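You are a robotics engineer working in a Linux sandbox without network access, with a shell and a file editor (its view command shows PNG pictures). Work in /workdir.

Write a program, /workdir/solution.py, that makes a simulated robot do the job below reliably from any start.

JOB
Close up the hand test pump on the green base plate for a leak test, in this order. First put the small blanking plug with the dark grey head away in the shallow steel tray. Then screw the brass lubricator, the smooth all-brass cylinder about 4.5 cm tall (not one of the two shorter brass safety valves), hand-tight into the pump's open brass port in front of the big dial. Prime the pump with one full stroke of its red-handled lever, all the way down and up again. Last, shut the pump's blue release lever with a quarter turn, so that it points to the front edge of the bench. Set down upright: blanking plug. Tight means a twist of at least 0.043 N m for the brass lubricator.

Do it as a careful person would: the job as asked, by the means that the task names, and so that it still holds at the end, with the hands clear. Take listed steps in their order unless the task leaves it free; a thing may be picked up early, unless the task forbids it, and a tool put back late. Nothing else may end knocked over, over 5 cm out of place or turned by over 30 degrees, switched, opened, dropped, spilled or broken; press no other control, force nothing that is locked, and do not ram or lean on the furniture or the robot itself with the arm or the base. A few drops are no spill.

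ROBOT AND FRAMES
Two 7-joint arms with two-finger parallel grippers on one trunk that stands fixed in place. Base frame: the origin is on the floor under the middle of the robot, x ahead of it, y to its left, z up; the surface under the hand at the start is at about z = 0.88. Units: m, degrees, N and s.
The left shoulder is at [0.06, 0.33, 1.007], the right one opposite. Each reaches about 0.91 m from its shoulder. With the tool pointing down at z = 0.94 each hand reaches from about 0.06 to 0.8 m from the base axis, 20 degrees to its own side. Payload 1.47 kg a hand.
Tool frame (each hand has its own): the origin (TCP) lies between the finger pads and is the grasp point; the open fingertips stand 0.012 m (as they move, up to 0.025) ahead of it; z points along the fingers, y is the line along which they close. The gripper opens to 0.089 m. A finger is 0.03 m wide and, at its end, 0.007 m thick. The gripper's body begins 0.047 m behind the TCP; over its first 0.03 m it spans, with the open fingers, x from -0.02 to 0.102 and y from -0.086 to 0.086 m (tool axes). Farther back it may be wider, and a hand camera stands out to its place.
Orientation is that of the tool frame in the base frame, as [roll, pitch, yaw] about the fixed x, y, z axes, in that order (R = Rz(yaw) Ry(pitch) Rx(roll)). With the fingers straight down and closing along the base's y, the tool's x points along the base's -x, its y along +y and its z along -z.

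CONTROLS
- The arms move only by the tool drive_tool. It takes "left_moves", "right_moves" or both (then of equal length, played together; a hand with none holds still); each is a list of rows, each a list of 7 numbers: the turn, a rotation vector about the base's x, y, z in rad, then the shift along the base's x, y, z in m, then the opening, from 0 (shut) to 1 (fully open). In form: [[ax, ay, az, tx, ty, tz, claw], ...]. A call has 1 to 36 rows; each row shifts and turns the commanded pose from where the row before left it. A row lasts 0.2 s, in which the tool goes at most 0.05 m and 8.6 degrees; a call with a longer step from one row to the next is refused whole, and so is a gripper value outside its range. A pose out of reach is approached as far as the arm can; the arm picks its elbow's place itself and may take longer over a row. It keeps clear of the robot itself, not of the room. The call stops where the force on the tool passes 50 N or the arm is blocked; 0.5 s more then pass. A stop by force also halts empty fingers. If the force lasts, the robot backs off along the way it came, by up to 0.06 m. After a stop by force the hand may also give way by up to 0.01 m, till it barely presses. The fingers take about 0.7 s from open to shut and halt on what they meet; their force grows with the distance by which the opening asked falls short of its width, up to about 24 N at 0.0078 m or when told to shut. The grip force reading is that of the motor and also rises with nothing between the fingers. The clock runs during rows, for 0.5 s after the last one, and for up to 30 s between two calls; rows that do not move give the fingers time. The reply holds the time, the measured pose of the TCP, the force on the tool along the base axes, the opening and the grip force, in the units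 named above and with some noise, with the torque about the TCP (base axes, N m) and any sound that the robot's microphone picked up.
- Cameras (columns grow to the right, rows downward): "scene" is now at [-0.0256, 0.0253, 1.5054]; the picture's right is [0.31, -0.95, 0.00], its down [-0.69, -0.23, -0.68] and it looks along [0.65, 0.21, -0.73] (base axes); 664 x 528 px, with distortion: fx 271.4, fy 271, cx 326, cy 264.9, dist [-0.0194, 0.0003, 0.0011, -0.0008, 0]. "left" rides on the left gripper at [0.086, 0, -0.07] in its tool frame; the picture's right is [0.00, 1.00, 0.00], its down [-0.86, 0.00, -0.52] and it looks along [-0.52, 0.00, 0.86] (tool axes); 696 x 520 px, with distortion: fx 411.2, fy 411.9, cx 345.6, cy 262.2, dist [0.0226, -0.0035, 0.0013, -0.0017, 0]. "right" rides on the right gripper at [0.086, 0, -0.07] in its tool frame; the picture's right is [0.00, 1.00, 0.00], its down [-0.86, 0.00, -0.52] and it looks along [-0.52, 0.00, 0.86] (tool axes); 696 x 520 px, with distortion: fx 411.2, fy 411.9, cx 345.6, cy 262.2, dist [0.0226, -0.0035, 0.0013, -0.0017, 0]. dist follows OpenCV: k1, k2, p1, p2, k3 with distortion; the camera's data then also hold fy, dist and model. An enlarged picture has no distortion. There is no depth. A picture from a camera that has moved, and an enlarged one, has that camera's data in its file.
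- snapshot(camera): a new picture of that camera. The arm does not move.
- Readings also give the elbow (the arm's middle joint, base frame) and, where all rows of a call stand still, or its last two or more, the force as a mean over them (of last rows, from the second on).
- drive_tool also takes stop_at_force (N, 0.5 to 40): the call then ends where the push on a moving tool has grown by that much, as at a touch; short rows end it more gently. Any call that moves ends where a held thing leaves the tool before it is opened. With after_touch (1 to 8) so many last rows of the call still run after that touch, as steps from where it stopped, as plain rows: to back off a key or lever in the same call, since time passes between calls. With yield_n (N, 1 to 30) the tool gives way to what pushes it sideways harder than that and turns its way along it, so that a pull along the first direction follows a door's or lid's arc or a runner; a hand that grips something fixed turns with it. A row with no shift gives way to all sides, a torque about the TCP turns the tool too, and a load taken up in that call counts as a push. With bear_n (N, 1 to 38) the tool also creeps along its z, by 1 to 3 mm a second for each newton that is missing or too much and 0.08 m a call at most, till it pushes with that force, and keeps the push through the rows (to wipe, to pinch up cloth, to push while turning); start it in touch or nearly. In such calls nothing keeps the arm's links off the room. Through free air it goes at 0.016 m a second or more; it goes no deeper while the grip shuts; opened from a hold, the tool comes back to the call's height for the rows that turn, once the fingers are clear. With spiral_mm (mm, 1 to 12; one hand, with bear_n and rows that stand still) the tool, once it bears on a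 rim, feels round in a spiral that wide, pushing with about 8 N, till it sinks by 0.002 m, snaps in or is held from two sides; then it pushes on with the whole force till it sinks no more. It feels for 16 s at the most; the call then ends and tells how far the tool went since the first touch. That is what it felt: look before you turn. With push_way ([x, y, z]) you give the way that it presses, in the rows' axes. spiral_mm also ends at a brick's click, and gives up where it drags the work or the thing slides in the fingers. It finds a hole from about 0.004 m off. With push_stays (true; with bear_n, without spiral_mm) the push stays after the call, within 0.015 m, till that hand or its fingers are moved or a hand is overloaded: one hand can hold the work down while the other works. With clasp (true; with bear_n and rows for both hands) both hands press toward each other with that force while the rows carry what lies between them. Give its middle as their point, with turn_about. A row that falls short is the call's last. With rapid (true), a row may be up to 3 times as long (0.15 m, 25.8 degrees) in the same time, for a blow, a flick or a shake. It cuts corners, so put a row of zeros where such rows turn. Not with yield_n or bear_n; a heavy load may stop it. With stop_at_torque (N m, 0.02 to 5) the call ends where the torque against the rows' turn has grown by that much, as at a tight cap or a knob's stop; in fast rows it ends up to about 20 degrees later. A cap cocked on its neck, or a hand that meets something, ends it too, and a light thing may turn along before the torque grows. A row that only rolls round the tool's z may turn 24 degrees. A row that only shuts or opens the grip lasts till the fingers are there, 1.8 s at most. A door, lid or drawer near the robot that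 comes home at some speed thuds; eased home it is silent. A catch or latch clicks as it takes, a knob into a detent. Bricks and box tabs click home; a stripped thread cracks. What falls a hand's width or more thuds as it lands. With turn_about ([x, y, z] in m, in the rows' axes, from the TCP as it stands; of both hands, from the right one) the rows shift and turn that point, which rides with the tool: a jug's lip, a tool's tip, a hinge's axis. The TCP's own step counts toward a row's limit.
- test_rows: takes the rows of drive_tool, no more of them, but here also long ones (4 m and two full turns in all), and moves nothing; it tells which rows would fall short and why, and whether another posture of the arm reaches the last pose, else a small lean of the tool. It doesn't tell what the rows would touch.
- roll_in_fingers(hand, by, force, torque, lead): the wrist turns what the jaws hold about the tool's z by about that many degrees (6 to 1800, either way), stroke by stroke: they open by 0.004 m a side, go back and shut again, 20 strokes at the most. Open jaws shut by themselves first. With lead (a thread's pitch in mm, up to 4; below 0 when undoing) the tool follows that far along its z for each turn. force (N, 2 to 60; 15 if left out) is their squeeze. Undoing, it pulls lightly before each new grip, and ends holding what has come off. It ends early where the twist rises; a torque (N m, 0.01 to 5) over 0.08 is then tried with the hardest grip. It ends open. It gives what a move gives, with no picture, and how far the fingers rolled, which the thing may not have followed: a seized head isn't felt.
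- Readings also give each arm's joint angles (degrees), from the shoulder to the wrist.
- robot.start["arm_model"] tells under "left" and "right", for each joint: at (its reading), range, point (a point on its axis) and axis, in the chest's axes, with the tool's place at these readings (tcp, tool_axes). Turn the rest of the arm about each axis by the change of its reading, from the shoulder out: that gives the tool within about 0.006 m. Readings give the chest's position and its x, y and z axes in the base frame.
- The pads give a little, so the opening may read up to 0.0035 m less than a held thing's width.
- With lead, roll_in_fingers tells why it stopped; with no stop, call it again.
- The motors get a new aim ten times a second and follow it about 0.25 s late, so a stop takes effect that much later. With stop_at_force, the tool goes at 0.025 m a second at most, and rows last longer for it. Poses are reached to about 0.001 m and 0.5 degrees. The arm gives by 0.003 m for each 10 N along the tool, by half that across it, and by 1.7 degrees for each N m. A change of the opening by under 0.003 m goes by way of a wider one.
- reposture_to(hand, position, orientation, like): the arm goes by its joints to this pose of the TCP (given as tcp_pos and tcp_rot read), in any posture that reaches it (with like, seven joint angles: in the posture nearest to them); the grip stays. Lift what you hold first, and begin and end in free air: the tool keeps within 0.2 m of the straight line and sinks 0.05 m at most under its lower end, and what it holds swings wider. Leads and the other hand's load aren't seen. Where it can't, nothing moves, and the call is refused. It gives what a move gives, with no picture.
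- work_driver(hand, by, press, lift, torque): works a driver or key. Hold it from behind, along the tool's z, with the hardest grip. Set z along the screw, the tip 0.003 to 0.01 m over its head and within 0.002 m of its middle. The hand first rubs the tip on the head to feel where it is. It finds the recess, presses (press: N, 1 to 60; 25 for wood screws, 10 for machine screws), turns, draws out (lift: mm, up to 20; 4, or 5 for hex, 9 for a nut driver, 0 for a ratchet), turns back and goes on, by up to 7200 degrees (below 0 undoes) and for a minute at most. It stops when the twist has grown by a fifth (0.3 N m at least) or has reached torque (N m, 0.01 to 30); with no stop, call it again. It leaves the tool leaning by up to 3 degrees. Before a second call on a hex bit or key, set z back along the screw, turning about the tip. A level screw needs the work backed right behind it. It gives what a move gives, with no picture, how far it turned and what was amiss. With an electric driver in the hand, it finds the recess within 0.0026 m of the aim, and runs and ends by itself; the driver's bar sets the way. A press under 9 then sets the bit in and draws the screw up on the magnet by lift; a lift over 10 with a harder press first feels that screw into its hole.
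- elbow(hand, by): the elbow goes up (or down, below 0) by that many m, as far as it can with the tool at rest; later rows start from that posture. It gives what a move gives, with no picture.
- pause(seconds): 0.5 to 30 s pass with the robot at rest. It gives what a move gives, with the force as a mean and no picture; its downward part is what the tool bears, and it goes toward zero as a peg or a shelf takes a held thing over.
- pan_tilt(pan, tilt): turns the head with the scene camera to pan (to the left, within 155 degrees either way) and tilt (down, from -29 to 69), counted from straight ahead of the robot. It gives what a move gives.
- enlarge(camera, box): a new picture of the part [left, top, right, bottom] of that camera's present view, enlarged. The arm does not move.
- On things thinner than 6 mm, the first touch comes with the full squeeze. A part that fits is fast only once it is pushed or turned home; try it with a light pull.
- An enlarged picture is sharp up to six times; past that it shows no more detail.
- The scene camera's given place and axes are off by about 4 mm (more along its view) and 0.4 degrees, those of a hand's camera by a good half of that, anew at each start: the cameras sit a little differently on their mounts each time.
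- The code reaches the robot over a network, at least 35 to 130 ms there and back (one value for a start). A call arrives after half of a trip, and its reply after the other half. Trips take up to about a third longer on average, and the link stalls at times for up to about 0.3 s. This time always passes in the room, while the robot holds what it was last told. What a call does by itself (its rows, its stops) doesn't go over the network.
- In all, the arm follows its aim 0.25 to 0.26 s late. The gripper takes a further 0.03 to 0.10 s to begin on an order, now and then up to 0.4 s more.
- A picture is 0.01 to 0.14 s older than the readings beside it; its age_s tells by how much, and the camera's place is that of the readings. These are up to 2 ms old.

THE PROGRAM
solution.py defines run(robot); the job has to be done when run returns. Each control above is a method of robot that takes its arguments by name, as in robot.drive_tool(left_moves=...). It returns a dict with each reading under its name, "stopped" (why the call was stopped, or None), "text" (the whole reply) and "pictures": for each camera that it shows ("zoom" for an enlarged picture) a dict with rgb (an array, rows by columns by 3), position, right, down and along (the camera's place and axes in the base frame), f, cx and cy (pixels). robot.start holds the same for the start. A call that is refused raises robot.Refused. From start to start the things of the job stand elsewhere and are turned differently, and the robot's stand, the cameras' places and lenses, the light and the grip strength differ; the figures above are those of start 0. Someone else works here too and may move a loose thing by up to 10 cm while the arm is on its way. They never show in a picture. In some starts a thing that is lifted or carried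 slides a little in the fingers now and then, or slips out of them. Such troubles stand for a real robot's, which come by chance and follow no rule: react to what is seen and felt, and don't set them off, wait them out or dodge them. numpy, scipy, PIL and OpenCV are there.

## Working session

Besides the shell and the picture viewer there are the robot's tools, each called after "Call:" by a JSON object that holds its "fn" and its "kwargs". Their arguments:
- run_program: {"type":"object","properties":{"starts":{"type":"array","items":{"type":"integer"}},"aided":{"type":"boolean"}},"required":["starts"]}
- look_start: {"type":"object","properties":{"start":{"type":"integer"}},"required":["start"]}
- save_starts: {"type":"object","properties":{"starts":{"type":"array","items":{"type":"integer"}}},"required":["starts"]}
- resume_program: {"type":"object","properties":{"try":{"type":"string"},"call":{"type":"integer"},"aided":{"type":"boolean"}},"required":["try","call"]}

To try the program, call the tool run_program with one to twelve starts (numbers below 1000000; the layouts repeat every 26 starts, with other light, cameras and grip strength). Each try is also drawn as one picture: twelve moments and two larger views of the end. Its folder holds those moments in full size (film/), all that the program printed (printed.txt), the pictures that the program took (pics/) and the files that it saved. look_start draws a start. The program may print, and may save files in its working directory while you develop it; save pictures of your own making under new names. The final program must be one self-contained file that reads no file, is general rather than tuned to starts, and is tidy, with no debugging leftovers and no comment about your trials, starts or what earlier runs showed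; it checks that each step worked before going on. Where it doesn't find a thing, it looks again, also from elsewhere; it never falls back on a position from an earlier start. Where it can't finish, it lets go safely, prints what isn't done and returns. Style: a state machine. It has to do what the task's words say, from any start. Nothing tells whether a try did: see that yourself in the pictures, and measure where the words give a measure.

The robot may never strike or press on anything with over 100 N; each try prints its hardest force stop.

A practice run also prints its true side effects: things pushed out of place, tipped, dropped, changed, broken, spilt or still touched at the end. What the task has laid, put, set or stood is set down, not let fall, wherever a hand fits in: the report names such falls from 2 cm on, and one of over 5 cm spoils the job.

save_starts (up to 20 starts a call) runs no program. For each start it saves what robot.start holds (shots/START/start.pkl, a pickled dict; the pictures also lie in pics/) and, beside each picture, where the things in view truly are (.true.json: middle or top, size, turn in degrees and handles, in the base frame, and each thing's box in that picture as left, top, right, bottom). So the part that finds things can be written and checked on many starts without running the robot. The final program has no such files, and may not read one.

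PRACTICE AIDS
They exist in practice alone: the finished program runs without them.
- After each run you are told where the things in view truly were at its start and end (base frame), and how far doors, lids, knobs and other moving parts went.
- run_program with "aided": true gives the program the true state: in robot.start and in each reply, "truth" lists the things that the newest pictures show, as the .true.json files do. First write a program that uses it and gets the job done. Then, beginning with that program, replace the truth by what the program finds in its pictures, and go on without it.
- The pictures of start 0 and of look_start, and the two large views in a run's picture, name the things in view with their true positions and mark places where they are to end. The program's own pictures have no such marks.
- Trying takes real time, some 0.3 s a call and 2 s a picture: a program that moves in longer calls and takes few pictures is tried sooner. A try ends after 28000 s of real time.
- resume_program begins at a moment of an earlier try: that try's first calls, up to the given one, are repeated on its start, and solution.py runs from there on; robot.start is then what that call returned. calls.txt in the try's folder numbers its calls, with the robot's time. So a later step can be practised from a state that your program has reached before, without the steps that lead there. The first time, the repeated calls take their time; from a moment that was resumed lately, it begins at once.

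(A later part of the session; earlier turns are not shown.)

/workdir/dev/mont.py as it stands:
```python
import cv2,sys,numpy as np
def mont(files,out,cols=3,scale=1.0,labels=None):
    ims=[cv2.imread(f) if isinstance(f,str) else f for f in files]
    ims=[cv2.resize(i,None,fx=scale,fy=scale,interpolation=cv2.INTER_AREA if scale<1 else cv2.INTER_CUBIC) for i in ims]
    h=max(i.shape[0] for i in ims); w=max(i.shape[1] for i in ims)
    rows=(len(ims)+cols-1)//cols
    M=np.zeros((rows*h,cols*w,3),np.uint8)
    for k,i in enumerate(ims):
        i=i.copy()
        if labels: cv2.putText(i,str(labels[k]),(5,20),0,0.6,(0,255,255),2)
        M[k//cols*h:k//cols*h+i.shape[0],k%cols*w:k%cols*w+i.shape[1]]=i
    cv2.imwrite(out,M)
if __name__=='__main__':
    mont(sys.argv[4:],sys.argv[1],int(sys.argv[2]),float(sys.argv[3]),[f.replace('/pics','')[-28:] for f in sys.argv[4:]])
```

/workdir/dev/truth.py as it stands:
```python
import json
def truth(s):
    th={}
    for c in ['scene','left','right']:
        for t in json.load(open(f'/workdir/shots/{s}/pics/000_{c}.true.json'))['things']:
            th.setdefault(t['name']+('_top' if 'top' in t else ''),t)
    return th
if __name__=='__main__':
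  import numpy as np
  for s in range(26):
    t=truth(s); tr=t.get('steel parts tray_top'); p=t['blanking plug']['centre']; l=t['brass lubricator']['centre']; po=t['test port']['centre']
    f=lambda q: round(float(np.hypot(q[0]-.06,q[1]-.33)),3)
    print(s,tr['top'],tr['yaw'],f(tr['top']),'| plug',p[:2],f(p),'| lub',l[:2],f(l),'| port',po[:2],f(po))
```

```bash
cd /workdir; ls runs/009_start1; for s in 1 2 5; do echo "=== $s"; cut -c1-260 runs/009_start$s/printed.txt; done
```

```text
calls.txt
film
film.png
pics
printed.txt
solution.py
=== 1
start    t1.7 [0.3069, 0.0923, 1.2661] gap 0.0887 0.1 J [38, -13, 4, 79, 1, 114, -137] el1.30  plug [0.449, 0.241, 0.895] t0 ator [0.495, 0.05, 0.902] t0 tray [0.758, 0.233, 0.883] t   
above    t4.1 [0.45, 0.2399, 1.0783] gap 0.0449 0.0 J [29, -25, -11, 125, -10, 69, -152] el1.29  plug [0.449, 0.241, 0.895] t0 ator [0.495, 0.05, 0.902] t0 tray [0.758, 0.233, 0.883] t   
hover    t5.5 [0.4492, 0.2414, 0.9705] gap 0.0449 0.1 J [28, -22, -12, 141, -12, 50, -150] el1.30  plug [0.453, 0.193, 0.896] t0 ator [0.495, 0.05, 0.902] t0 tray [0.758, 0.233, 0.883] t   
above    t7.0 [0.4528, 0.1924, 1.0814] gap 0.0449 0.1 J [32, -22, -9, 123, -9, 68, -153] el1.30  plug [0.461, 0.153, 0.891] t90 ator [0.495, 0.05, 0.902] t0 tray [0.758, 0.233, 0.883] t   
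above    t8.1 [0.4598, 0.1536, 1.0811] gap 0.0449 0.0 J [34, -17, -6, 119, -8, 68, -150] el1.30  plug [0.461, 0.153, 0.891] t90 ator [0.495, 0.05, 0.902] t0 tray [0.758, 0.233, 0.883] t   
hover    t9.5 [0.4628, 0.1542, 0.9696] gap 0.0449 0.1 J [33, -13, -7, 134, -9, 49, -148] el1.30  plug [0.461, 0.153, 0.891] t90 ator [0.495, 0.05, 0.902] t0 tray [0.758, 0.233, 0.883] t   
around   t10.9 [0.4606, 0.1528, 0.9199] gap 0.0449 0.0 J [33, -10, -7, 139, -10, 40, -147] el1.30  plug [0.461, 0.153, 0.891] t90 ator [0.495, 0.05, 0.902] t0 tray [0.758, 0.233, 0.883] t   
shut     t13.0 [0.4608, 0.1525, 0.9208] gap 0.0247 27.6 J [33, -10, -7, 139, -10, 40, -147] el1.30  plug [0.464, 0.155, 0.891] t79 ator [0.495, 0.05, 0.902] t0 tray [0.758, 0.233, 0.883] t   
lifted   t14.5 [0.4589, 0.1523, 0.9675] gap 0.0247 27.1 J [33, -14, -7, 134, -9, 49, -148] el1.30  plug [0.462, 0.155, 0.938] t79 ator [0.495, 0.05, 0.902] t0 tray [0.758, 0.233, 0.883] t   
overtray t17.1 [0.7586, 0.2329, 0.9696] gap 0.0247 27.4 J [15, 41, -11, 61, 3, 67, -160] el1.19  plug [0.761, 0.236, 0.94] t79 ator [0.495, 0.05, 0.902] t0 tray [0.758, 0.233, 0.883] t   
low      t18.4 [0.7574, 0.233, 0.9315] gap 0.0247 28.1 J [17, 42, -13, 67, 5, 61, -161] el1.19  plug [0.76, 0.236, 0.902] t79 ator [0.495, 0.05, 0.902] t0 tray [0.758, 0.233, 0.883] t   
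touch    t21.1 [0.7577, 0.2333, 0.9247] gap 0.0247 28.0 J [17, 42, -12, 68, 5, 60, -161] el1.19  plug [0.76, 0.236, 0.895] t79 ator [0.495, 0.05, 0.902] t0 tray [0.758, 0.233, 0.883] t stopped in row 10 (left hand): the force on the tool changed by as much as 
open     t23.1 [0.7577, 0.2332, 0.9245] gap 0.0401 0.1 J [17, 42, -12, 68, 5, 60, -161] el1.19  plug [0.768, 0.235, 0.895] t90 ator [0.495, 0.05, 0.902] t0 tray [0.758, 0.233, 0.883] t   
up       t24.6 [0.7569, 0.2336, 0.9843] gap 0.0401 0.0 J [16, 41, -12, 59, 4, 69, -161] el1.19  plug [0.768, 0.235, 0.895] t90 ator [0.495, 0.05, 0.902] t0 tray [0.758, 0.233, 0.883] t   
above    t27.4 [0.4951, 0.0497, 1.081] gap 0.044 0.1 J [34, 8, -1, 89, 0, 83, -147] el1.29  plug [0.768, 0.235, 0.895] t90 ator [0.495, 0.05, 0.902] t0 tray [0.758, 0.233, 0.883] t   
hover    t28.9 [0.4961, 0.0501, 0.969] gap 0.044 0.0 J [33, 9, 0, 106, 0, 65, -148] el1.29  plug [0.768, 0.235, 0.895] t90 ator [0.495, 0.05, 0.902] t0 tray [0.758, 0.233, 0.883] t   
around   t30.3 [0.4949, 0.0497, 0.9235] gap 0.044 0.0 J [36, 12, -4, 110, 1, 59, -148] el1.28  plug [0.768, 0.235, 0.895] t90 ator [0.495, 0.05, 0.902] t0 tray [0.758, 0.233, 0.883] t   
shut     t32.6 [0.4947, 0.0497, 0.9233] gap 0.0238 27.2 J [37, 12, -4, 110, 1, 59, -147] el1.28  plug [0.768, 0.235, 0.895] t90 ator [0.495, 0.05, 0.902] t0 tray [0.758, 0.233, 0.883] t   
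lifted   t34.0 [0.4957, 0.0513, 0.9707] gap 0.0238 27.9 J [36, 9, -4, 106, 1, 66, -148] el1.29  plug [0.768, 0.235, 0.895] t90 ator [0.496, 0.051, 0.95] t0 tray [0.758, 0.233, 0.883] t   
overport t35.4 [0.5938, 0.0139, 0.9771] gap 0.0238 27.5 J [33, 30, -3, 74, 1, 76, -150] el1.23  plug [0.768, 0.235, 0.895] t90 ator [0.594, 0.014, 0.956] t0 tray [0.758, 0.233, 0.883] t   
wait     t39.1 [0.5936, 0.0145, 0.9766] gap 0.0238 27.6 J [33, 30, -3, 74, 1, 76, -150] el1.23  plug [0.768, 0.235, 0.895] t90 ator [0.594, 0.015, 0.956] t0 tray [0.758, 0.233, 0.883] t   
low      t40.3 [0.5967, 0.0149, 0.9536] gap 0.0238 27.7 J [33, 31, -3, 77, 1, 72, -151] el1.23  plug [0.768, 0.235, 0.895] t90 ator [0.597, 0.015, 0.933] t0 tray [0.758, 0.233, 0.883] t   
touch    t42.0 [0.5966, 0.0149, 0.9511] gap 0.0238 27.1 J [33, 31, -3, 77, 1, 72, -150] el1.23  plug [0.768, 0.235, 0.895] t90 ator [0.597, 0.015, 0.93] t0 tray [0.758, 0.233, 0.883] t stopped in row 5 (left hand): the force on the tool changed by as much as w
spiral   t48.4 [0.5944, 0.0148, 0.9462] gap 0.0238 26.9 J [32, 31, -2, 78, 1, 71, -151] el1.23  plug [0.768, 0.235, 0.895] t90 ator [0.595, 0.015, 0.925] t0 tray [0.758, 0.233, 0.883] t stopped in row 3 (left hand): it sank and bears again, or is held from two
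up       t50.9 [0.5942, 0.0147, 0.9948] gap 0.0396 0.0 J [32, 30, -2, 71, 1, 79, -150] el1.23  plug [0.768, 0.235, 0.895] t90 ator [0.595, 0.015, 0.925] t0 tray [0.758, 0.233, 0.883] t   
=== 2
start    t1.9 [0.2878, 0.1409, 1.3195] gap 0.0886 0.1 J [45, -13, -3, 67, -1, 126, -139] el1.30  plug [0.242, 0.4, 0.895] t0 ator [0.4, 0.139, 0.902] t0 tray [0.584, 0.233, 0.883] t   
above    t4.9 [0.2415, 0.4008, 1.0788] gap 0.0442 0.2 J [22, -63, -20, 139, -18, 102, -131] el1.18  plug [0.242, 0.4, 0.895] t0 ator [0.4, 0.139, 0.902] t0 tray [0.584, 0.233, 0.883] t   
hover    t6.3 [0.2414, 0.3992, 0.9708] gap 0.0442 0.0 J [19, -69, -26, 158, -25, 89, -129] el1.15  plug [0.242, 0.4, 0.895] t0 ator [0.4, 0.139, 0.902] t0 tray [0.584, 0.233, 0.883] t   
around   t7.7 [0.243, 0.4009, 0.92] gap 0.0442 0.2 J [16, -70, -32, 166, -30, 82, -130] el1.15  plug [0.242, 0.4, 0.895] t0 ator [0.4, 0.139, 0.902] t0 tray [0.584, 0.233, 0.883] t   
shut     t10.1 [0.243, 0.4009, 0.9201] gap 0.0214 19.8 J [16, -70, -32, 166, -30, 82, -130] el1.14  plug [0.242, 0.4, 0.895] t0 ator [0.4, 0.139, 0.902] t0 tray [0.584, 0.233, 0.883] t   
lifted   t11.5 [0.2425, 0.4007, 0.9702] gap 0.0214 19.9 J [19, -70, -27, 158, -25, 89, -130] el1.16  plug [0.242, 0.4, 0.946] t1 ator [0.4, 0.139, 0.902] t0 tray [0.584, 0.233, 0.883] t   
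overtray t14.9 [0.583, 0.2307, 0.969] gap 0.0214 20.0 J [52, 17, -47, 101, 13, 68, -169] el1.28  plug [0.582, 0.23, 0.945] t0 ator [0.4, 0.139, 0.902] t0 tray [0.584, 0.233, 0.883] t   
low      t16.1 [0.5847, 0.2331, 0.9323] gap 0.0214 19.5 J [51, 19, -45, 105, 15, 62, -170] el1.27  plug [0.583, 0.233, 0.908] t0 ator [0.4, 0.139, 0.902] t0 tray [0.584, 0.233, 0.883] t   
touch    t18.7 [0.5845, 0.2341, 0.924] gap 0.0214 19.7 J [51, 19, -45, 106, 15, 61, -171] el1.27  plug [0.583, 0.234, 0.9] t0 ator [0.4, 0.139, 0.902] t0 tray [0.584, 0.233, 0.883] t stopped in row 10 (left hand): the force on the tool changed by as much as wa
open     t21.0 [0.5845, 0.234, 0.924] gap 0.0392 0.0 J [51, 19, -45, 106, 15, 61, -171] el1.27  plug [0.583, 0.234, 0.899] t0 ator [0.4, 0.139, 0.902] t0 tray [0.584, 0.233, 0.883] t   
up       t22.4 [0.5847, 0.234, 0.9842] gap 0.0392 0.1 J [50, 15, -45, 100, 12, 69, -168] el1.28  plug [0.583, 0.234, 0.899] t0 ator [0.4, 0.139, 0.902] t0 tray [0.584, 0.233, 0.883] t   
above    t24.8 [0.3993, 0.1384, 1.0788] gap 0.0447 0.1 J [66, -21, -30, 116, -10, 82, -141] el1.30  plug [0.583, 0.234, 0.899] t0 ator [0.4, 0.139, 0.902] t0 tray [0.584, 0.233, 0.883] t   
hover    t26.2 [0.4015, 0.1404, 0.9708] gap 0.0447 0.1 J [64, -18, -32, 132, -11, 64, -142] el1.30  plug [0.583, 0.234, 0.899] t0 ator [0.4, 0.139, 0.902] t0 tray [0.584, 0.233, 0.883] t   
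around   t27.6 [0.399, 0.139, 0.923] gap 0.044 0.0 J [64, -15, -33, 137, -10, 56, -143] el1.30  plug [0.583, 0.234, 0.899] t0 ator [0.4, 0.139, 0.902] t0 tray [0.584, 0.233, 0.883] t   
shut     t29.6 [0.399, 0.1391, 0.9231] gap 0.0242 18.3 J [64, -15, -33, 137, -10, 56, -143] el1.30  plug [0.583, 0.234, 0.899] t0 ator [0.4, 0.139, 0.902] t0 tray [0.584, 0.233, 0.883] t   
lifted   t31.8 [0.3996, 0.1368, 0.9693] gap 0.0003 16.4 J [66, -18, -33, 132, -11, 64, -141] el1.30  plug [0.583, 0.234, 0.899] t0 ator [0.4, 0.087, 0.892] t89 tray [0.584, 0.233, 0.883] t stopped in row 4 (left hand): the held thing left the tool; the command
overport t34.2 [0.5941, 0.0161, 0.9735] gap 0.0003 15.9 J [54, 34, -34, 74, 19, 77, -160] el1.23  plug [0.583, 0.234, 0.899] t0 ator [0.4, 0.087, 0.892] t89 tray [0.584, 0.233, 0.883] t   
wait     t37.8 [0.594, 0.0163, 0.9743] gap 0.0003 16.2 J [54, 34, -34, 74, 19, 77, -160] el1.23  plug [0.583, 0.234, 0.899] t0 ator [0.4, 0.087, 0.892] t89 tray [0.584, 0.233, 0.883] t   
low      t39.0 [0.5963, 0.0145, 0.954] gap 0.0003 16.0 J [54, 35, -34, 76, 19, 75, -160] el1.22  plug [0.583, 0.234, 0.899] t0 ator [0.4, 0.087, 0.892] t89 tray [0.584, 0.233, 0.883] t   
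touch    t42.0 [0.5958, 0.0134, 0.9428] gap 0.0003 16.3 J [54, 35, -33, 77, 19, 73, -160] el1.22  plug [0.583, 0.234, 0.899] t0 ator [0.4, 0.087, 0.892] t89 tray [0.584, 0.233, 0.883] t   
up       t44.6 [0.5953, 0.0138, 0.9929] gap 0.0399 0.0 J [52, 34, -32, 70, 18, 80, -159] el1.23  plug [0.583, 0.234, 0.899] t0 ator [0.4, 0.087, 0.892] t89 tray [0.584, 0.233, 0.883] t   
=== 5
start    t1.9 [0.3292, 0.212, 1.2661] gap 0.0886 0.1 J [73, -27, -28, 86, -14, 117, -139] el1.29  plug [0.407, 0.501, 0.895] t0 ator [0.4, 0.228, 0.902] t0 tray [0.699, 0.253, 0.883] t   
above    t4.8 [0.407, 0.5021, 1.0787] gap 0.044 0.0 J [47, -48, -47, 124, -42, 86, -124] el1.23  plug [0.407, 0.501, 0.895] t0 ator [0.4, 0.228, 0.902] t0 tray [0.699, 0.253, 0.883] t   
hover    t6.3 [0.408, 0.4999, 0.9725] gap 0.044 0.1 J [46, -50, -56, 139, -51, 72, -119] el1.22  plug [0.407, 0.501, 0.895] t0 ator [0.4, 0.228, 0.902] t0 tray [0.699, 0.253, 0.883] t   
around   t7.7 [0.4063, 0.5007, 0.9192] gap 0.044 0.1 J [46, -48, -63, 144, -56, 63, -116] el1.22  plug [0.47, 0.485, 0.895] t0 ator [0.4, 0.228, 0.902] t0 tray [0.699, 0.253, 0.883] t   
above    t10.8 [0.4695, 0.4856, 1.0796] gap 0.044 0.1 J [58, -39, -56, 116, -40, 81, -128] el1.25  plug [0.47, 0.485, 0.895] t0 ator [0.4, 0.228, 0.902] t0 tray [0.699, 0.253, 0.883] t   
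hover    t12.9 [0.4714, 0.4832, 0.9716] gap 0.044 0.0 J [59, -39, -65, 130, -48, 66, -123] el1.25  plug [0.47, 0.485, 0.895] t0 ator [0.4, 0.228, 0.902] t0 tray [0.699, 0.253, 0.883] t   
around   t14.3 [0.4703, 0.4866, 0.9182] gap 0.044 0.0 J [61, -38, -73, 135, -52, 58, -121] el1.25  plug [0.47, 0.485, 0.895] t0 ator [0.4, 0.228, 0.902] t0 tray [0.699, 0.253, 0.883] t   
shut     t16.6 [0.4704, 0.4865, 0.9184] gap 0.0217 19.1 J [61, -38, -73, 135, -52, 58, -121] el1.25  plug [0.469, 0.486, 0.896] t0 ator [0.4, 0.228, 0.902] t0 tray [0.699, 0.253, 0.883] t   
lifted   t18.8 [0.4687, 0.4853, 0.9691] gap 0.0 16.6 J [58, -40, -65, 131, -48, 65, -123] el1.25  plug [0.447, 0.515, 0.891] t90 ator [0.4, 0.228, 0.902] t0 tray [0.699, 0.253, 0.883] t stopped in row 4 (left hand): the held thing left the tool; the commanded 
overtray t22.3 [0.6969, 0.2544, 0.9704] gap 0.0 16.6 J [142, -46, -110, 83, -52, 73, -132] el1.20  plug [0.447, 0.515, 0.891] t90 ator [0.4, 0.228, 0.902] t0 tray [0.699, 0.253, 0.883] t   
low      t23.5 [0.7008, 0.2527, 0.9301] gap 0.0 16.3 J [143, -48, -113, 86, -54, 68, -131] el1.19  plug [0.447, 0.515, 0.891] t90 ator [0.4, 0.228, 0.902] t0 tray [0.699, 0.253, 0.883] t   
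touch    t27.6 [0.6998, 0.2511, 0.9163] gap 0.0 16.2 J [143, -48, -114, 87, -55, 67, -130] el1.19  plug [0.447, 0.515, 0.891] t90 ator [0.4, 0.228, 0.902] t0 tray [0.699, 0.253, 0.883] t   
open     t29.4 [0.6999, 0.2511, 0.9163] gap 0.0397 0.1 J [143, -48, -114, 87, -55, 67, -130] el1.19  plug [0.447, 0.515, 0.891] t90 ator [0.4, 0.228, 0.902] t0 tray [0.699, 0.253, 0.883] t   
up       t30.8 [0.7011, 0.2514, 0.9767] gap 0.0397 0.0 J [143, -46, -110, 81, -52, 74, -133] el1.20  plug [0.447, 0.515, 0.891] t90 ator [0.4, 0.228, 0.902] t0 tray [0.699, 0.253, 0.883] t   
above    t33.4 [0.4007, 0.2276, 1.0801] gap 0.0448 0.0 J [88, -44, -48, 120, -31, 92, -129] el1.24  plug [0.447, 0.515, 0.891] t90 ator [0.4, 0.228, 0.902] t0 tray [0.699, 0.253, 0.883] t   
hover    t34.9 [0.3995, 0.2267, 0.9697] gap 0.0448 0.1 J [87, -46, -56, 136, -38, 78, -127] el1.23  plug [0.447, 0.515, 0.891] t90 ator [0.4, 0.228, 0.902] t0 tray [0.699, 0.253, 0.883] t   
around   t36.3 [0.3992, 0.2288, 0.9226] gap 0.0448 0.0 J [87, -45, -62, 141, -42, 70, -126] el1.23  plug [0.447, 0.515, 0.891] t90 ator [0.4, 0.228, 0.902] t0 tray [0.699, 0.253, 0.883] t   
shut     t38.3 [0.3991, 0.2287, 0.9226] gap 0.024 18.8 J [87, -45, -62, 141, -42, 70, -126] el1.23  plug [0.447, 0.515, 0.891] t90 ator [0.4, 0.229, 0.903] t0 tray [0.699, 0.253, 0.883] t   
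lifted   t39.8 [0.401, 0.2297, 0.9709] gap 0.024 18.9 J [86, -46, -56, 136, -38, 78, -126] el1.23  plug [0.447, 0.515, 0.891] t90 ator [0.402, 0.23, 0.951] t0 tray [0.699, 0.253, 0.883] t   
overport t42.2 [0.5925, 0.0639, 0.976] gap 0.024 19.5 J [162, -43, -112, 80, -40, 83, -131] el1.21  plug [0.447, 0.515, 0.891] t90 ator [0.593, 0.064, 0.956] t1 tray [0.699, 0.253, 0.883] t   
wait     t45.7 [0.592, 0.064, 0.9755] gap 0.024 19.1 J [162, -43, -112, 80, -40, 83, -131] el1.21  plug [0.447, 0.515, 0.891] t90 ator [0.593, 0.064, 0.955] t1 tray [0.699, 0.253, 0.883] t   
low      t46.9 [0.5962, 0.0646, 0.9534] gap 0.024 19.1 J [162, -45, -113, 82, -41, 81, -130] el1.20  plug [0.447, 0.515, 0.891] t90 ator [0.597, 0.065, 0.933] t1 tray [0.699, 0.253, 0.883] t   
touch    t48.5 [0.5975, 0.0648, 0.9506] gap 0.024 19.2 J [162, -45, -113, 82, -42, 81, -130] el1.20  plug [0.447, 0.515, 0.891] t90 ator [0.598, 0.065, 0.93] t1 tray [0.699, 0.253, 0.883] t stopped in row 5 (left hand): the force on the tool changed by as much
spiral   t54.9 [0.5943, 0.065, 0.9454] gap 0.024 18.8 J [160, -45, -112, 84, -42, 79, -130] el1.20  plug [0.447, 0.515, 0.891] t90 ator [0.595, 0.065, 0.925] t0 tray [0.699, 0.253, 0.883] t stopped in row 3 (left hand): it sank and bears again, or is held from
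up       t57.2 [0.5935, 0.0647, 0.9959] gap 0.0402 0.0 J [162, -44, -109, 78, -40, 86, -131] el1.21  plug [0.447, 0.515, 0.891] t90 ator [0.595, 0.065, 0.925] t0 tray [0.699, 0.253, 0.883] t   
```

```bash
cd /workdir; for s in 7 19 16; do echo "=== $s"; cut -c1-250 runs/009_start$s/printed.txt | sed -e 's/ J \[[^]]*\]//' -e 's/ tray \[[^]]*\] t//' ; done; cat runs/009_start1/calls.txt | head -20; ls runs/009_start1/film
```

```text
=== 7
start    t1.5 [0.3166, 0.0496, 1.2663] gap 0.0891 0.1 el1.30  plug [0.244, 0.133, 0.895] t0 ator [0.448, 0.0, 0.902] t0   
above    t3.5 [0.2453, 0.1343, 1.0803] gap 0.0443 0.0 el1.26  plug [0.244, 0.133, 0.895] t0 ator [0.448, 0.0, 0.902] t0   
hover    t4.8 [0.2416, 0.132, 0.9719] gap 0.0443 0.1 el1.26  plug [0.244, 0.133, 0.895] t0 ator [0.448, 0.0, 0.902] t0   
around   t6.2 [0.2441, 0.1317, 0.9173] gap 0.0443 0.1 el1.27  plug [0.244, 0.133, 0.895] t0 ator [0.448, 0.0, 0.902] t0   
shut     t8.2 [0.244, 0.1316, 0.9185] gap 0.022 24.2 el1.27  plug [0.244, 0.132, 0.895] t0 ator [0.448, 0.0, 0.902] t0   
lifted   t9.6 [0.2449, 0.1341, 0.9702] gap 0.022 24.7 el1.26  plug [0.245, 0.134, 0.947] t0 ator [0.448, 0.0, 0.902] t0   
overtray t12.9 [0.6068, 0.1115, 0.966] gap 0.0002 20.6 el1.26  plug [0.483, 0.09, 0.895] t0 ator [0.448, 0.0, 0.902] t0 stopped in row 12 (left hand): the held thing left the tool; the comm
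low      t14.1 [0.6057, 0.1117, 0.9317] gap 0.0002 20.0 el1.25  plug [0.483, 0.09, 0.895] t0 ator [0.448, 0.0, 0.902] t0   
touch    t17.5 [0.6055, 0.1116, 0.9173] gap 0.0002 20.4 el1.25  plug [0.483, 0.09, 0.895] t0 ator [0.448, 0.0, 0.902] t0   
open     t20.0 [0.6055, 0.1115, 0.9174] gap 0.0401 0.0 el1.25  plug [0.483, 0.09, 0.895] t0 ator [0.448, 0.0, 0.902] t0   
up       t21.6 [0.6041, 0.111, 0.9754] gap 0.0401 0.1 el1.26  plug [0.483, 0.09, 0.895] t0 ator [0.448, 0.0, 0.902] t0   
above    t23.6 [0.4474, -0.0012, 1.0797] gap 0.0439 0.1 el1.29  plug [0.483, 0.09, 0.895] t0 ator [0.448, 0.0, 0.902] t0   
hover    t24.9 [0.4496, 0.0004, 0.9719] gap 0.0439 0.1 el1.29  plug [0.483, 0.09, 0.895] t0 ator [0.448, 0.0, 0.902] t0   
around   t26.3 [0.4485, -0.0004, 0.9222] gap 0.0439 0.1 el1.29  plug [0.483, 0.09, 0.895] t0 ator [0.448, 0.0, 0.902] t0   
shut     t28.5 [0.4485, -0.0, 0.9223] gap 0.0243 24.8 el1.28  plug [0.483, 0.09, 0.895] t0 ator [0.448, 0.0, 0.903] t0   
lifted   t30.7 [0.448, 0.0008, 0.9704] gap 0.0 20.4 el1.29  plug [0.483, 0.09, 0.895] t0 ator [0.46, -0.058, 0.892] t90 stopped in row 4 (left hand): the held thing left the tool; the comman
overport t32.5 [0.5944, -0.0359, 0.9746] gap 0.0 20.4 el1.21  plug [0.483, 0.09, 0.895] t0 ator [0.46, -0.058, 0.892] t90   
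wait     t36.1 [0.594, -0.036, 0.9743] gap 0.0 20.7 el1.21  plug [0.483, 0.09, 0.895] t0 ator [0.46, -0.058, 0.892] t90   
low      t37.2 [0.5957, -0.0354, 0.9552] gap 0.0 20.8 el1.20  plug [0.483, 0.09, 0.895] t0 ator [0.46, -0.058, 0.892] t90   
touch    t40.2 [0.5958, -0.0345, 0.9433] gap 0.0 20.4 el1.20  plug [0.483, 0.09, 0.895] t0 ator [0.46, -0.058, 0.892] t90   
up       t42.7 [0.5965, -0.0346, 0.9914] gap 0.0399 0.0 el1.21  plug [0.483, 0.09, 0.895] t0 ator [0.46, -0.058, 0.892] t90   
=== 19
start    t2.4 [0.3139, 0.065, 1.2662] gap 0.0888 0.0 el1.30  plug [0.265, 0.168, 0.895] t0 ator [0.463, 0.0, 0.902] t0   
above    t4.4 [0.2649, 0.1679, 1.0813] gap 0.0443 0.1 el1.23  plug [0.265, 0.168, 0.895] t0 ator [0.463, 0.0, 0.902] t0   
hover    t5.7 [0.2645, 0.1677, 0.9687] gap 0.0443 0.0 el1.23  plug [0.265, 0.168, 0.895] t0 ator [0.463, 0.0, 0.902] t0   
around   t7.1 [0.2658, 0.1685, 0.9205] gap 0.0443 0.1 el1.23  plug [0.265, 0.168, 0.895] t0 ator [0.463, 0.0, 0.902] t0   
shut     t9.1 [0.2656, 0.1688, 0.92] gap 0.0223 27.2 el1.23  plug [0.265, 0.169, 0.895] t0 ator [0.463, 0.0, 0.902] t0   
lifted   t10.4 [0.2653, 0.1674, 0.9697] gap 0.0223 27.1 el1.23  plug [0.265, 0.168, 0.945] t1 ator [0.463, 0.0, 0.902] t0   
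overtray t13.8 [0.6444, 0.1419, 0.9699] gap 0.0003 22.2 el1.27  plug [0.515, 0.123, 0.895] t0 ator [0.463, 0.0, 0.902] t0 stopped in row 12 (left hand): the held thing left the tool; the co
low      t14.9 [0.6423, 0.1397, 0.9314] gap 0.0003 22.5 el1.26  plug [0.515, 0.123, 0.895] t0 ator [0.463, 0.0, 0.902] t0   
touch    t18.3 [0.6423, 0.1411, 0.9169] gap 0.0003 22.4 el1.26  plug [0.515, 0.123, 0.895] t0 ator [0.463, 0.0, 0.902] t0   
open     t20.2 [0.6422, 0.1411, 0.9169] gap 0.0398 0.1 el1.26  plug [0.515, 0.123, 0.895] t0 ator [0.463, 0.0, 0.902] t0   
up       t21.8 [0.643, 0.1404, 0.9772] gap 0.0398 0.0 el1.27  plug [0.515, 0.123, 0.895] t0 ator [0.463, 0.0, 0.902] t0   
above    t24.0 [0.462, 0.0006, 1.0806] gap 0.0439 0.1 el1.29  plug [0.515, 0.123, 0.895] t0 ator [0.463, 0.0, 0.902] t0   
hover    t25.3 [0.4631, 0.0002, 0.9713] gap 0.0439 0.0 el1.29  plug [0.515, 0.123, 0.895] t0 ator [0.463, 0.0, 0.902] t0   
around   t26.7 [0.4632, 0.0016, 0.9211] gap 0.0439 0.1 el1.29  plug [0.515, 0.123, 0.895] t0 ator [0.463, 0.0, 0.902] t0   
shut     t29.1 [0.4631, 0.0016, 0.9211] gap 0.024 27.0 el1.29  plug [0.515, 0.123, 0.895] t0 ator [0.463, 0.002, 0.903] t0   
lifted   t30.5 [0.4631, -0.0012, 0.9701] gap 0.024 27.0 el1.29  plug [0.515, 0.123, 0.895] t0 ator [0.463, -0.001, 0.951] t0   
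overport t32.1 [0.5948, -0.0361, 0.9759] gap 0.024 26.6 el1.21  plug [0.515, 0.123, 0.895] t0 ator [0.595, -0.036, 0.957] t0   
wait     t35.6 [0.5945, -0.0361, 0.9759] gap 0.024 26.1 el1.21  plug [0.515, 0.123, 0.895] t0 ator [0.595, -0.036, 0.957] t0   
low      t36.8 [0.596, -0.0353, 0.953] gap 0.024 25.9 el1.21  plug [0.515, 0.123, 0.895] t0 ator [0.596, -0.035, 0.934] t0   
touch    t39.0 [0.5964, -0.0343, 0.949] gap 0.024 27.1 el1.21  plug [0.515, 0.123, 0.895] t0 ator [0.596, -0.035, 0.93] t0 stopped in row 8 (left hand): the force on the tool changed by as m
spiral   t45.3 [0.5948, -0.0353, 0.9441] gap 0.024 26.8 el1.20  plug [0.515, 0.123, 0.895] t0 ator [0.595, -0.035, 0.925] t0 stopped in row 3 (left hand): it sank and bears again, or is held
up       t48.1 [0.5937, -0.0349, 0.9936] gap 0.0399 0.0 el1.20  plug [0.515, 0.123, 0.895] t0 ator [0.595, -0.035, 0.925] t0   
=== 16
start    t2.0 [0.337, 0.1997, 1.2662] gap 0.0889 0.1 el1.30  plug [0.352, 0.542, 0.895] t0 ator [0.35, 0.185, 0.902] t0   
above    t5.2 [0.3527, 0.5423, 1.0806] gap 0.0442 0.0 el1.27  plug [0.352, 0.542, 0.895] t0 ator [0.35, 0.185, 0.902] t0   
hover    t6.8 [0.3515, 0.5409, 0.9697] gap 0.0442 0.1 el1.27  plug [0.376, 0.481, 0.895] t0 ator [0.35, 0.185, 0.902] t0   
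above    t8.2 [0.3745, 0.4813, 1.0802] gap 0.0442 0.1 el1.27  plug [0.386, 0.456, 0.895] t0 ator [0.35, 0.185, 0.902] t0   
above    t9.0 [0.386, 0.4557, 1.0802] gap 0.0442 0.0 el1.27  plug [0.386, 0.456, 0.895] t0 ator [0.35, 0.185, 0.902] t0   
hover    t10.4 [0.3873, 0.4566, 0.9704] gap 0.0442 0.1 el1.28  plug [0.386, 0.456, 0.895] t0 ator [0.35, 0.185, 0.902] t0   
around   t11.8 [0.386, 0.4558, 0.9196] gap 0.0442 0.1 el1.28  plug [0.386, 0.456, 0.895] t0 ator [0.35, 0.185, 0.902] t0   
shut     t13.8 [0.3859, 0.4558, 0.9196] gap 0.0216 27.3 el1.28  plug [0.386, 0.456, 0.895] t0 ator [0.35, 0.185, 0.902] t0   
lifted   t15.2 [0.3849, 0.4573, 0.9694] gap 0.0216 27.1 el1.27  plug [0.385, 0.457, 0.945] t0 ator [0.35, 0.185, 0.902] t0   
overtray t18.5 [0.6091, 0.1698, 0.9719] gap 0.0216 26.9 el1.26  plug [0.609, 0.17, 0.948] t0 ator [0.35, 0.185, 0.902] t0   
low      t19.7 [0.6082, 0.1723, 0.9299] gap 0.0216 26.6 el1.25  plug [0.609, 0.172, 0.906] t0 ator [0.35, 0.185, 0.902] t0   
touch    t21.9 [0.6083, 0.1728, 0.9237] gap 0.0216 26.6 el1.25  plug [0.609, 0.173, 0.9] t0 ator [0.35, 0.185, 0.902] t0 stopped in row 8 (left hand): the force on the tool changed by as 
open     t23.9 [0.6084, 0.173, 0.9237] gap 0.0401 0.0 el1.25  plug [0.609, 0.173, 0.899] t0 ator [0.35, 0.185, 0.902] t0   
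up       t25.6 [0.6081, 0.1738, 0.984] gap 0.0401 0.1 el1.26  plug [0.609, 0.173, 0.899] t0 ator [0.35, 0.185, 0.902] t0   
above    t28.1 [0.3507, 0.1847, 1.0782] gap 0.0438 0.2 el1.28  plug [0.609, 0.173, 0.899] t0 ator [0.35, 0.185, 0.902] t0   
hover    t29.5 [0.3479, 0.1838, 0.9691] gap 0.0438 0.0 el1.28  plug [0.609, 0.173, 0.899] t0 ator [0.35, 0.185, 0.902] t0   
around   t30.9 [0.3503, 0.1858, 0.9237] gap 0.0438 0.1 el1.28  plug [0.609, 0.173, 0.899] t0 ator [0.35, 0.185, 0.902] t0   
shut     t33.3 [0.3503, 0.1858, 0.9237] gap 0.0239 27.5 el1.28  plug [0.609, 0.173, 0.899] t0 ator [0.35, 0.186, 0.903] t0   
lifted   t34.7 [0.3503, 0.1849, 0.9723] gap 0.0239 27.6 el1.28  plug [0.609, 0.173, 0.899] t0 ator [0.35, 0.185, 0.951] t1   
overport t37.1 [0.5454, 0.0165, 0.9742] gap 0.0239 26.8 el1.26  plug [0.609, 0.173, 0.899] t0 ator [0.545, 0.016, 0.953] t0   
wait     t40.7 [0.5449, 0.0169, 0.974] gap 0.0239 27.7 el1.26  plug [0.609, 0.173, 0.899] t0 ator [0.545, 0.017, 0.953] t0   
low      t41.9 [0.5444, 0.0133, 0.9546] gap 0.0239 27.3 el1.25  plug [0.609, 0.173, 0.899] t0 ator [0.544, 0.013, 0.933] t0   
touch    t43.6 [0.545, 0.0136, 0.9514] gap 0.0239 27.0 el1.25  plug [0.609, 0.173, 0.899] t0 ator [0.545, 0.013, 0.93] t0 stopped in row 6 (left hand): the force on the tool changed by as
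spiral   t51.0 [0.5449, 0.0149, 0.9465] gap 0.0239 26.9 el1.25  plug [0.609, 0.173, 0.899] t0 ator [0.545, 0.015, 0.925] t0 stopped in row 3 (left hand): it sank and bears again, or is he
up       t53.4 [0.546, 0.015, 0.9969] gap 0.0394 0.0 el1.26  plug [0.609, 0.173, 0.899] t0 ator [0.545, 0.015, 0.925] t0   
1 1.7 s drive_tool
2 4.1 s drive_tool
3 5.5 s drive_tool
4 7.0 s drive_tool
5 8.1 s drive_tool
6 9.5 s drive_tool
7 10.9 s drive_tool
8 13.0 s drive_tool
9 14.5 s drive_tool
10 17.1 s drive_tool
11 18.4 s drive_tool
12 21.1 s drive_tool
13 23.1 s drive_tool
14 24.6 s drive_tool
15 27.4 s drive_tool
16 28.9 s drive_tool
17 30.3 s drive_tool
18 32.6 s drive_tool
19 34.0 s drive_tool
20 35.4 s drive_tool
00_0s.png
01_6s.png
02_11s.png
03_11s.png
04_17s.png
05_23s.png
06_29s.png
07_34s.png
08_39s.png
09_39s.png
10_48s.png
11_51s.png
```

View /workdir/runs/009_start1/film.png

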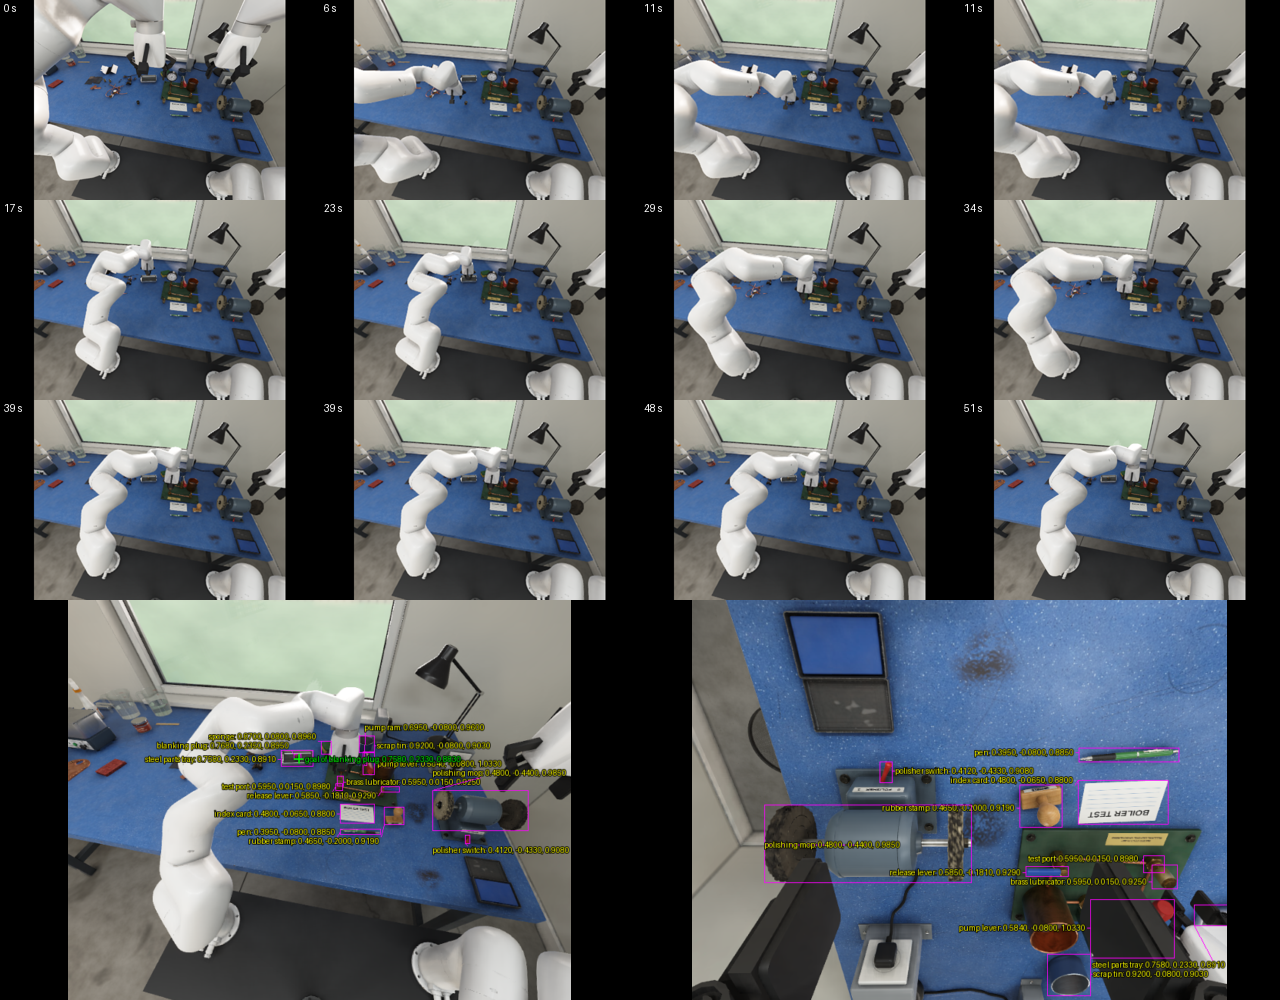

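```bash
cd /workdir; ls runs/003_start0/pics/*.png runs/005_start0/pics/*.png runs/007_start0/pics/*.png | xargs -n1 basename | tr '\n' ' '; python3 dev/mont.py view/m1.png 4 0.55 runs/003_start0/pics/*zoom.png; python3 dev/truth.py
```

```text
000_left.png 000_right.png 000_scene.png 003_zoom.png 006_zoom.png 008_zoom.png 010_zoom.png 012_zoom.png 015_zoom.png 018_zoom.png 021_zoom.png 024_zoom.png 000_left.png 000_right.png 000_scene.png 003_left.png 007_left.png 010_left.png 014_left.png 017_zoom.png 021_zoom.png 024_zoom.png 027_zoom.png 030_zoom.png 033_zoom.png 036_zoom.png 000_left.png 000_right.png 000_scene.png 003_right.png 008_right.png 019_right.png 035_right.png 056_right.png 0 [0.576, 0.212, 0.883] -91.0 0.529 | plug [0.328, 0.107] 0.349 | lub [0.441, 0.1] 0.445 | port [0.595, 0.065] 0.597
1 [0.758, 0.233, 0.883] 12.0 0.705 | plug [0.449, 0.241] 0.399 | lub [0.495, 0.05] 0.517 | port [0.595, 0.015] 0.621
2 [0.584, 0.233, 0.883] 44.0 0.533 | plug [0.242, 0.4] 0.195 | lub [0.4, 0.139] 0.39 | port [0.595, 0.015] 0.621
3 [0.48, 0.174, 0.883] -124.0 0.448 | plug [0.182, 0.433] 0.16 | lub [0.35, 0.167] 0.333 | port [0.545, 0.015] 0.578
4 [0.672, 0.248, 0.883] -21.0 0.617 | plug [0.371, 0.318] 0.311 | lub [0.486, 0.05] 0.51 | port [0.595, 0.015] 0.621
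5 [0.699, 0.253, 0.883] -118.0 0.644 | plug [0.407, 0.501] 0.387 | lub [0.4, 0.228] 0.355 | port [0.595, 0.065] 0.597
6 [0.272, 0.251, 0.883] -20.0 0.226 | plug [0.394, 0.108] 0.401 | lub [0.35, 0.096] 0.373 | port [0.545, 0.015] 0.578
7 [0.606, 0.111, 0.883] -82.0 0.588 | plug [0.244, 0.133] 0.27 | lub [0.448, 0.0] 0.509 | port [0.595, -0.035] 0.648
8 [0.491, 0.156, 0.883] -150.0 0.465 | plug [0.316, 0.197] 0.288 | lub [0.482, 0.0] 0.536 | port [0.595, -0.035] 0.648
9 [0.72, 0.201, 0.883] 39.0 0.672 | plug [0.302, 0.267] 0.25 | lub [0.461, 0.05] 0.489 | port [0.595, 0.015] 0.621
10 [0.548, 0.147, 0.883] 81.0 0.521 | plug [0.16, 0.085] 0.265 | lub [0.279, 0.05] 0.355 | port [0.545, 0.015] 0.578
11 [0.7, 0.191, 0.883] 0.0 0.655 | plug [0.258, 0.16] 0.261 | lub [0.422, 0.05] 0.458 | port [0.545, 0.015] 0.578
12 [0.313, 0.277, 0.883] 12.0 0.258 | plug [0.216, 0.389] 0.167 | lub [0.4, 0.144] 0.388 | port [0.595, 0.015] 0.621
13 [0.502, 0.231, 0.883] -36.0 0.453 | plug [0.326, 0.244] 0.28 | lub [0.488, 0.05] 0.511 | port [0.595, 0.015] 0.621
14 [0.611, 0.245, 0.883] 34.0 0.558 | plug [0.317, 0.28] 0.262 | lub [0.486, 0.05] 0.51 | port [0.595, 0.015] 0.621
15 [0.561, 0.179, 0.883] 113.0 0.523 | plug [0.269, 0.33] 0.209 | lub [0.396, 0.0] 0.471 | port [0.545, -0.035] 0.607
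16 [0.608, 0.172, 0.883] 17.0 0.57 | plug [0.352, 0.542] 0.361 | lub [0.35, 0.185] 0.324 | port [0.545, 0.015] 0.578
17 [0.743, 0.169, 0.883] 4.0 0.702 | plug [0.372, 0.525] 0.368 | lub [0.4, 0.149] 0.385 | port [0.595, 0.015] 0.621
18 [0.527, 0.263, 0.883] -113.0 0.472 | plug [0.221, 0.29] 0.166 | lub [0.4, 0.146] 0.387 | port [0.595, 0.065] 0.597
19 [0.643, 0.14, 0.883] -37.0 0.613 | plug [0.265, 0.168] 0.261 | lub [0.463, 0.0] 0.521 | port [0.595, -0.035] 0.648
20 [0.566, 0.257, 0.883] -125.0 0.511 | plug [0.266, 0.467] 0.247 | lub [0.35, 0.097] 0.372 | port [0.545, 0.015] 0.578
21 [0.643, 0.187, 0.883] 117.0 0.6 | plug [0.314, 0.368] 0.257 | lub [0.386, 0.05] 0.43 | port [0.545, 0.015] 0.578
22 [0.562, 0.126, 0.883] 78.0 0.542 | plug [0.393, 0.134] 0.386 | lub [0.443, 0.0] 0.506 | port [0.595, -0.035] 0.648
23 [0.654, 0.191, 0.883] -101.0 0.61 | plug [0.35, 0.265] 0.297 | lub [0.4, 0.137] 0.391 | port [0.595, -0.035] 0.648
24 [0.614, 0.218, 0.883] -7.0 0.565 | plug [0.212, 0.431] 0.182 | lub [0.4, 0.201] 0.364 | port [0.595, 0.015] 0.621
25 [0.502, 0.211, 0.883] 172.0 0.458 | plug [0.374, 0.446] 0.335 | lub [0.4, 0.182] 0.371 | port [0.595, 0.015] 0.621
```

View /workdir/view/m1.png

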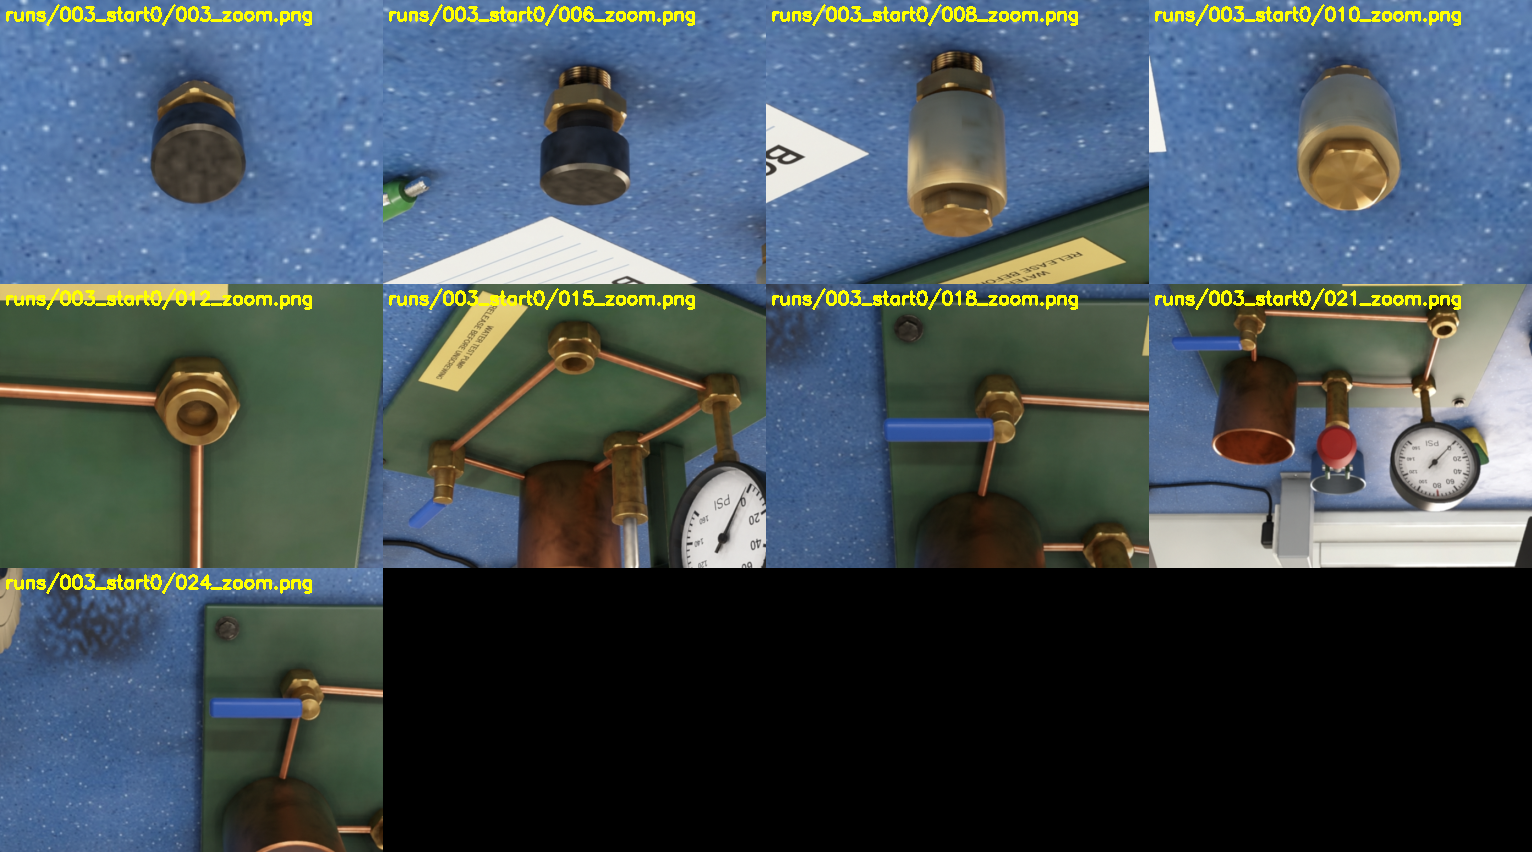

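```bash
cd /workdir; python3 dev/mont.py view/m1.png 3 0.7 runs/005_start0/pics/003_left.png runs/005_start0/pics/007_left.png runs/005_start0/pics/010_left.png runs/005_start0/pics/014_left.png runs/005_start0/pics/017_zoom.png runs/005_start0/pics/000_left.png; cat runs/005_start0/pics/017_zoom.json | head -c 900
```

```text
{"position": [0.5087, 0.0644, 1.0262], "right": [-0.001, 1.0, -0.0009], "down": [0.8563, 0.0013, 0.5166], "along": [0.5166, -0.0003, -0.8563], "f": 1425.4, "cx": 346.2, "cy": 7.7, "age_s": 0.022}
```

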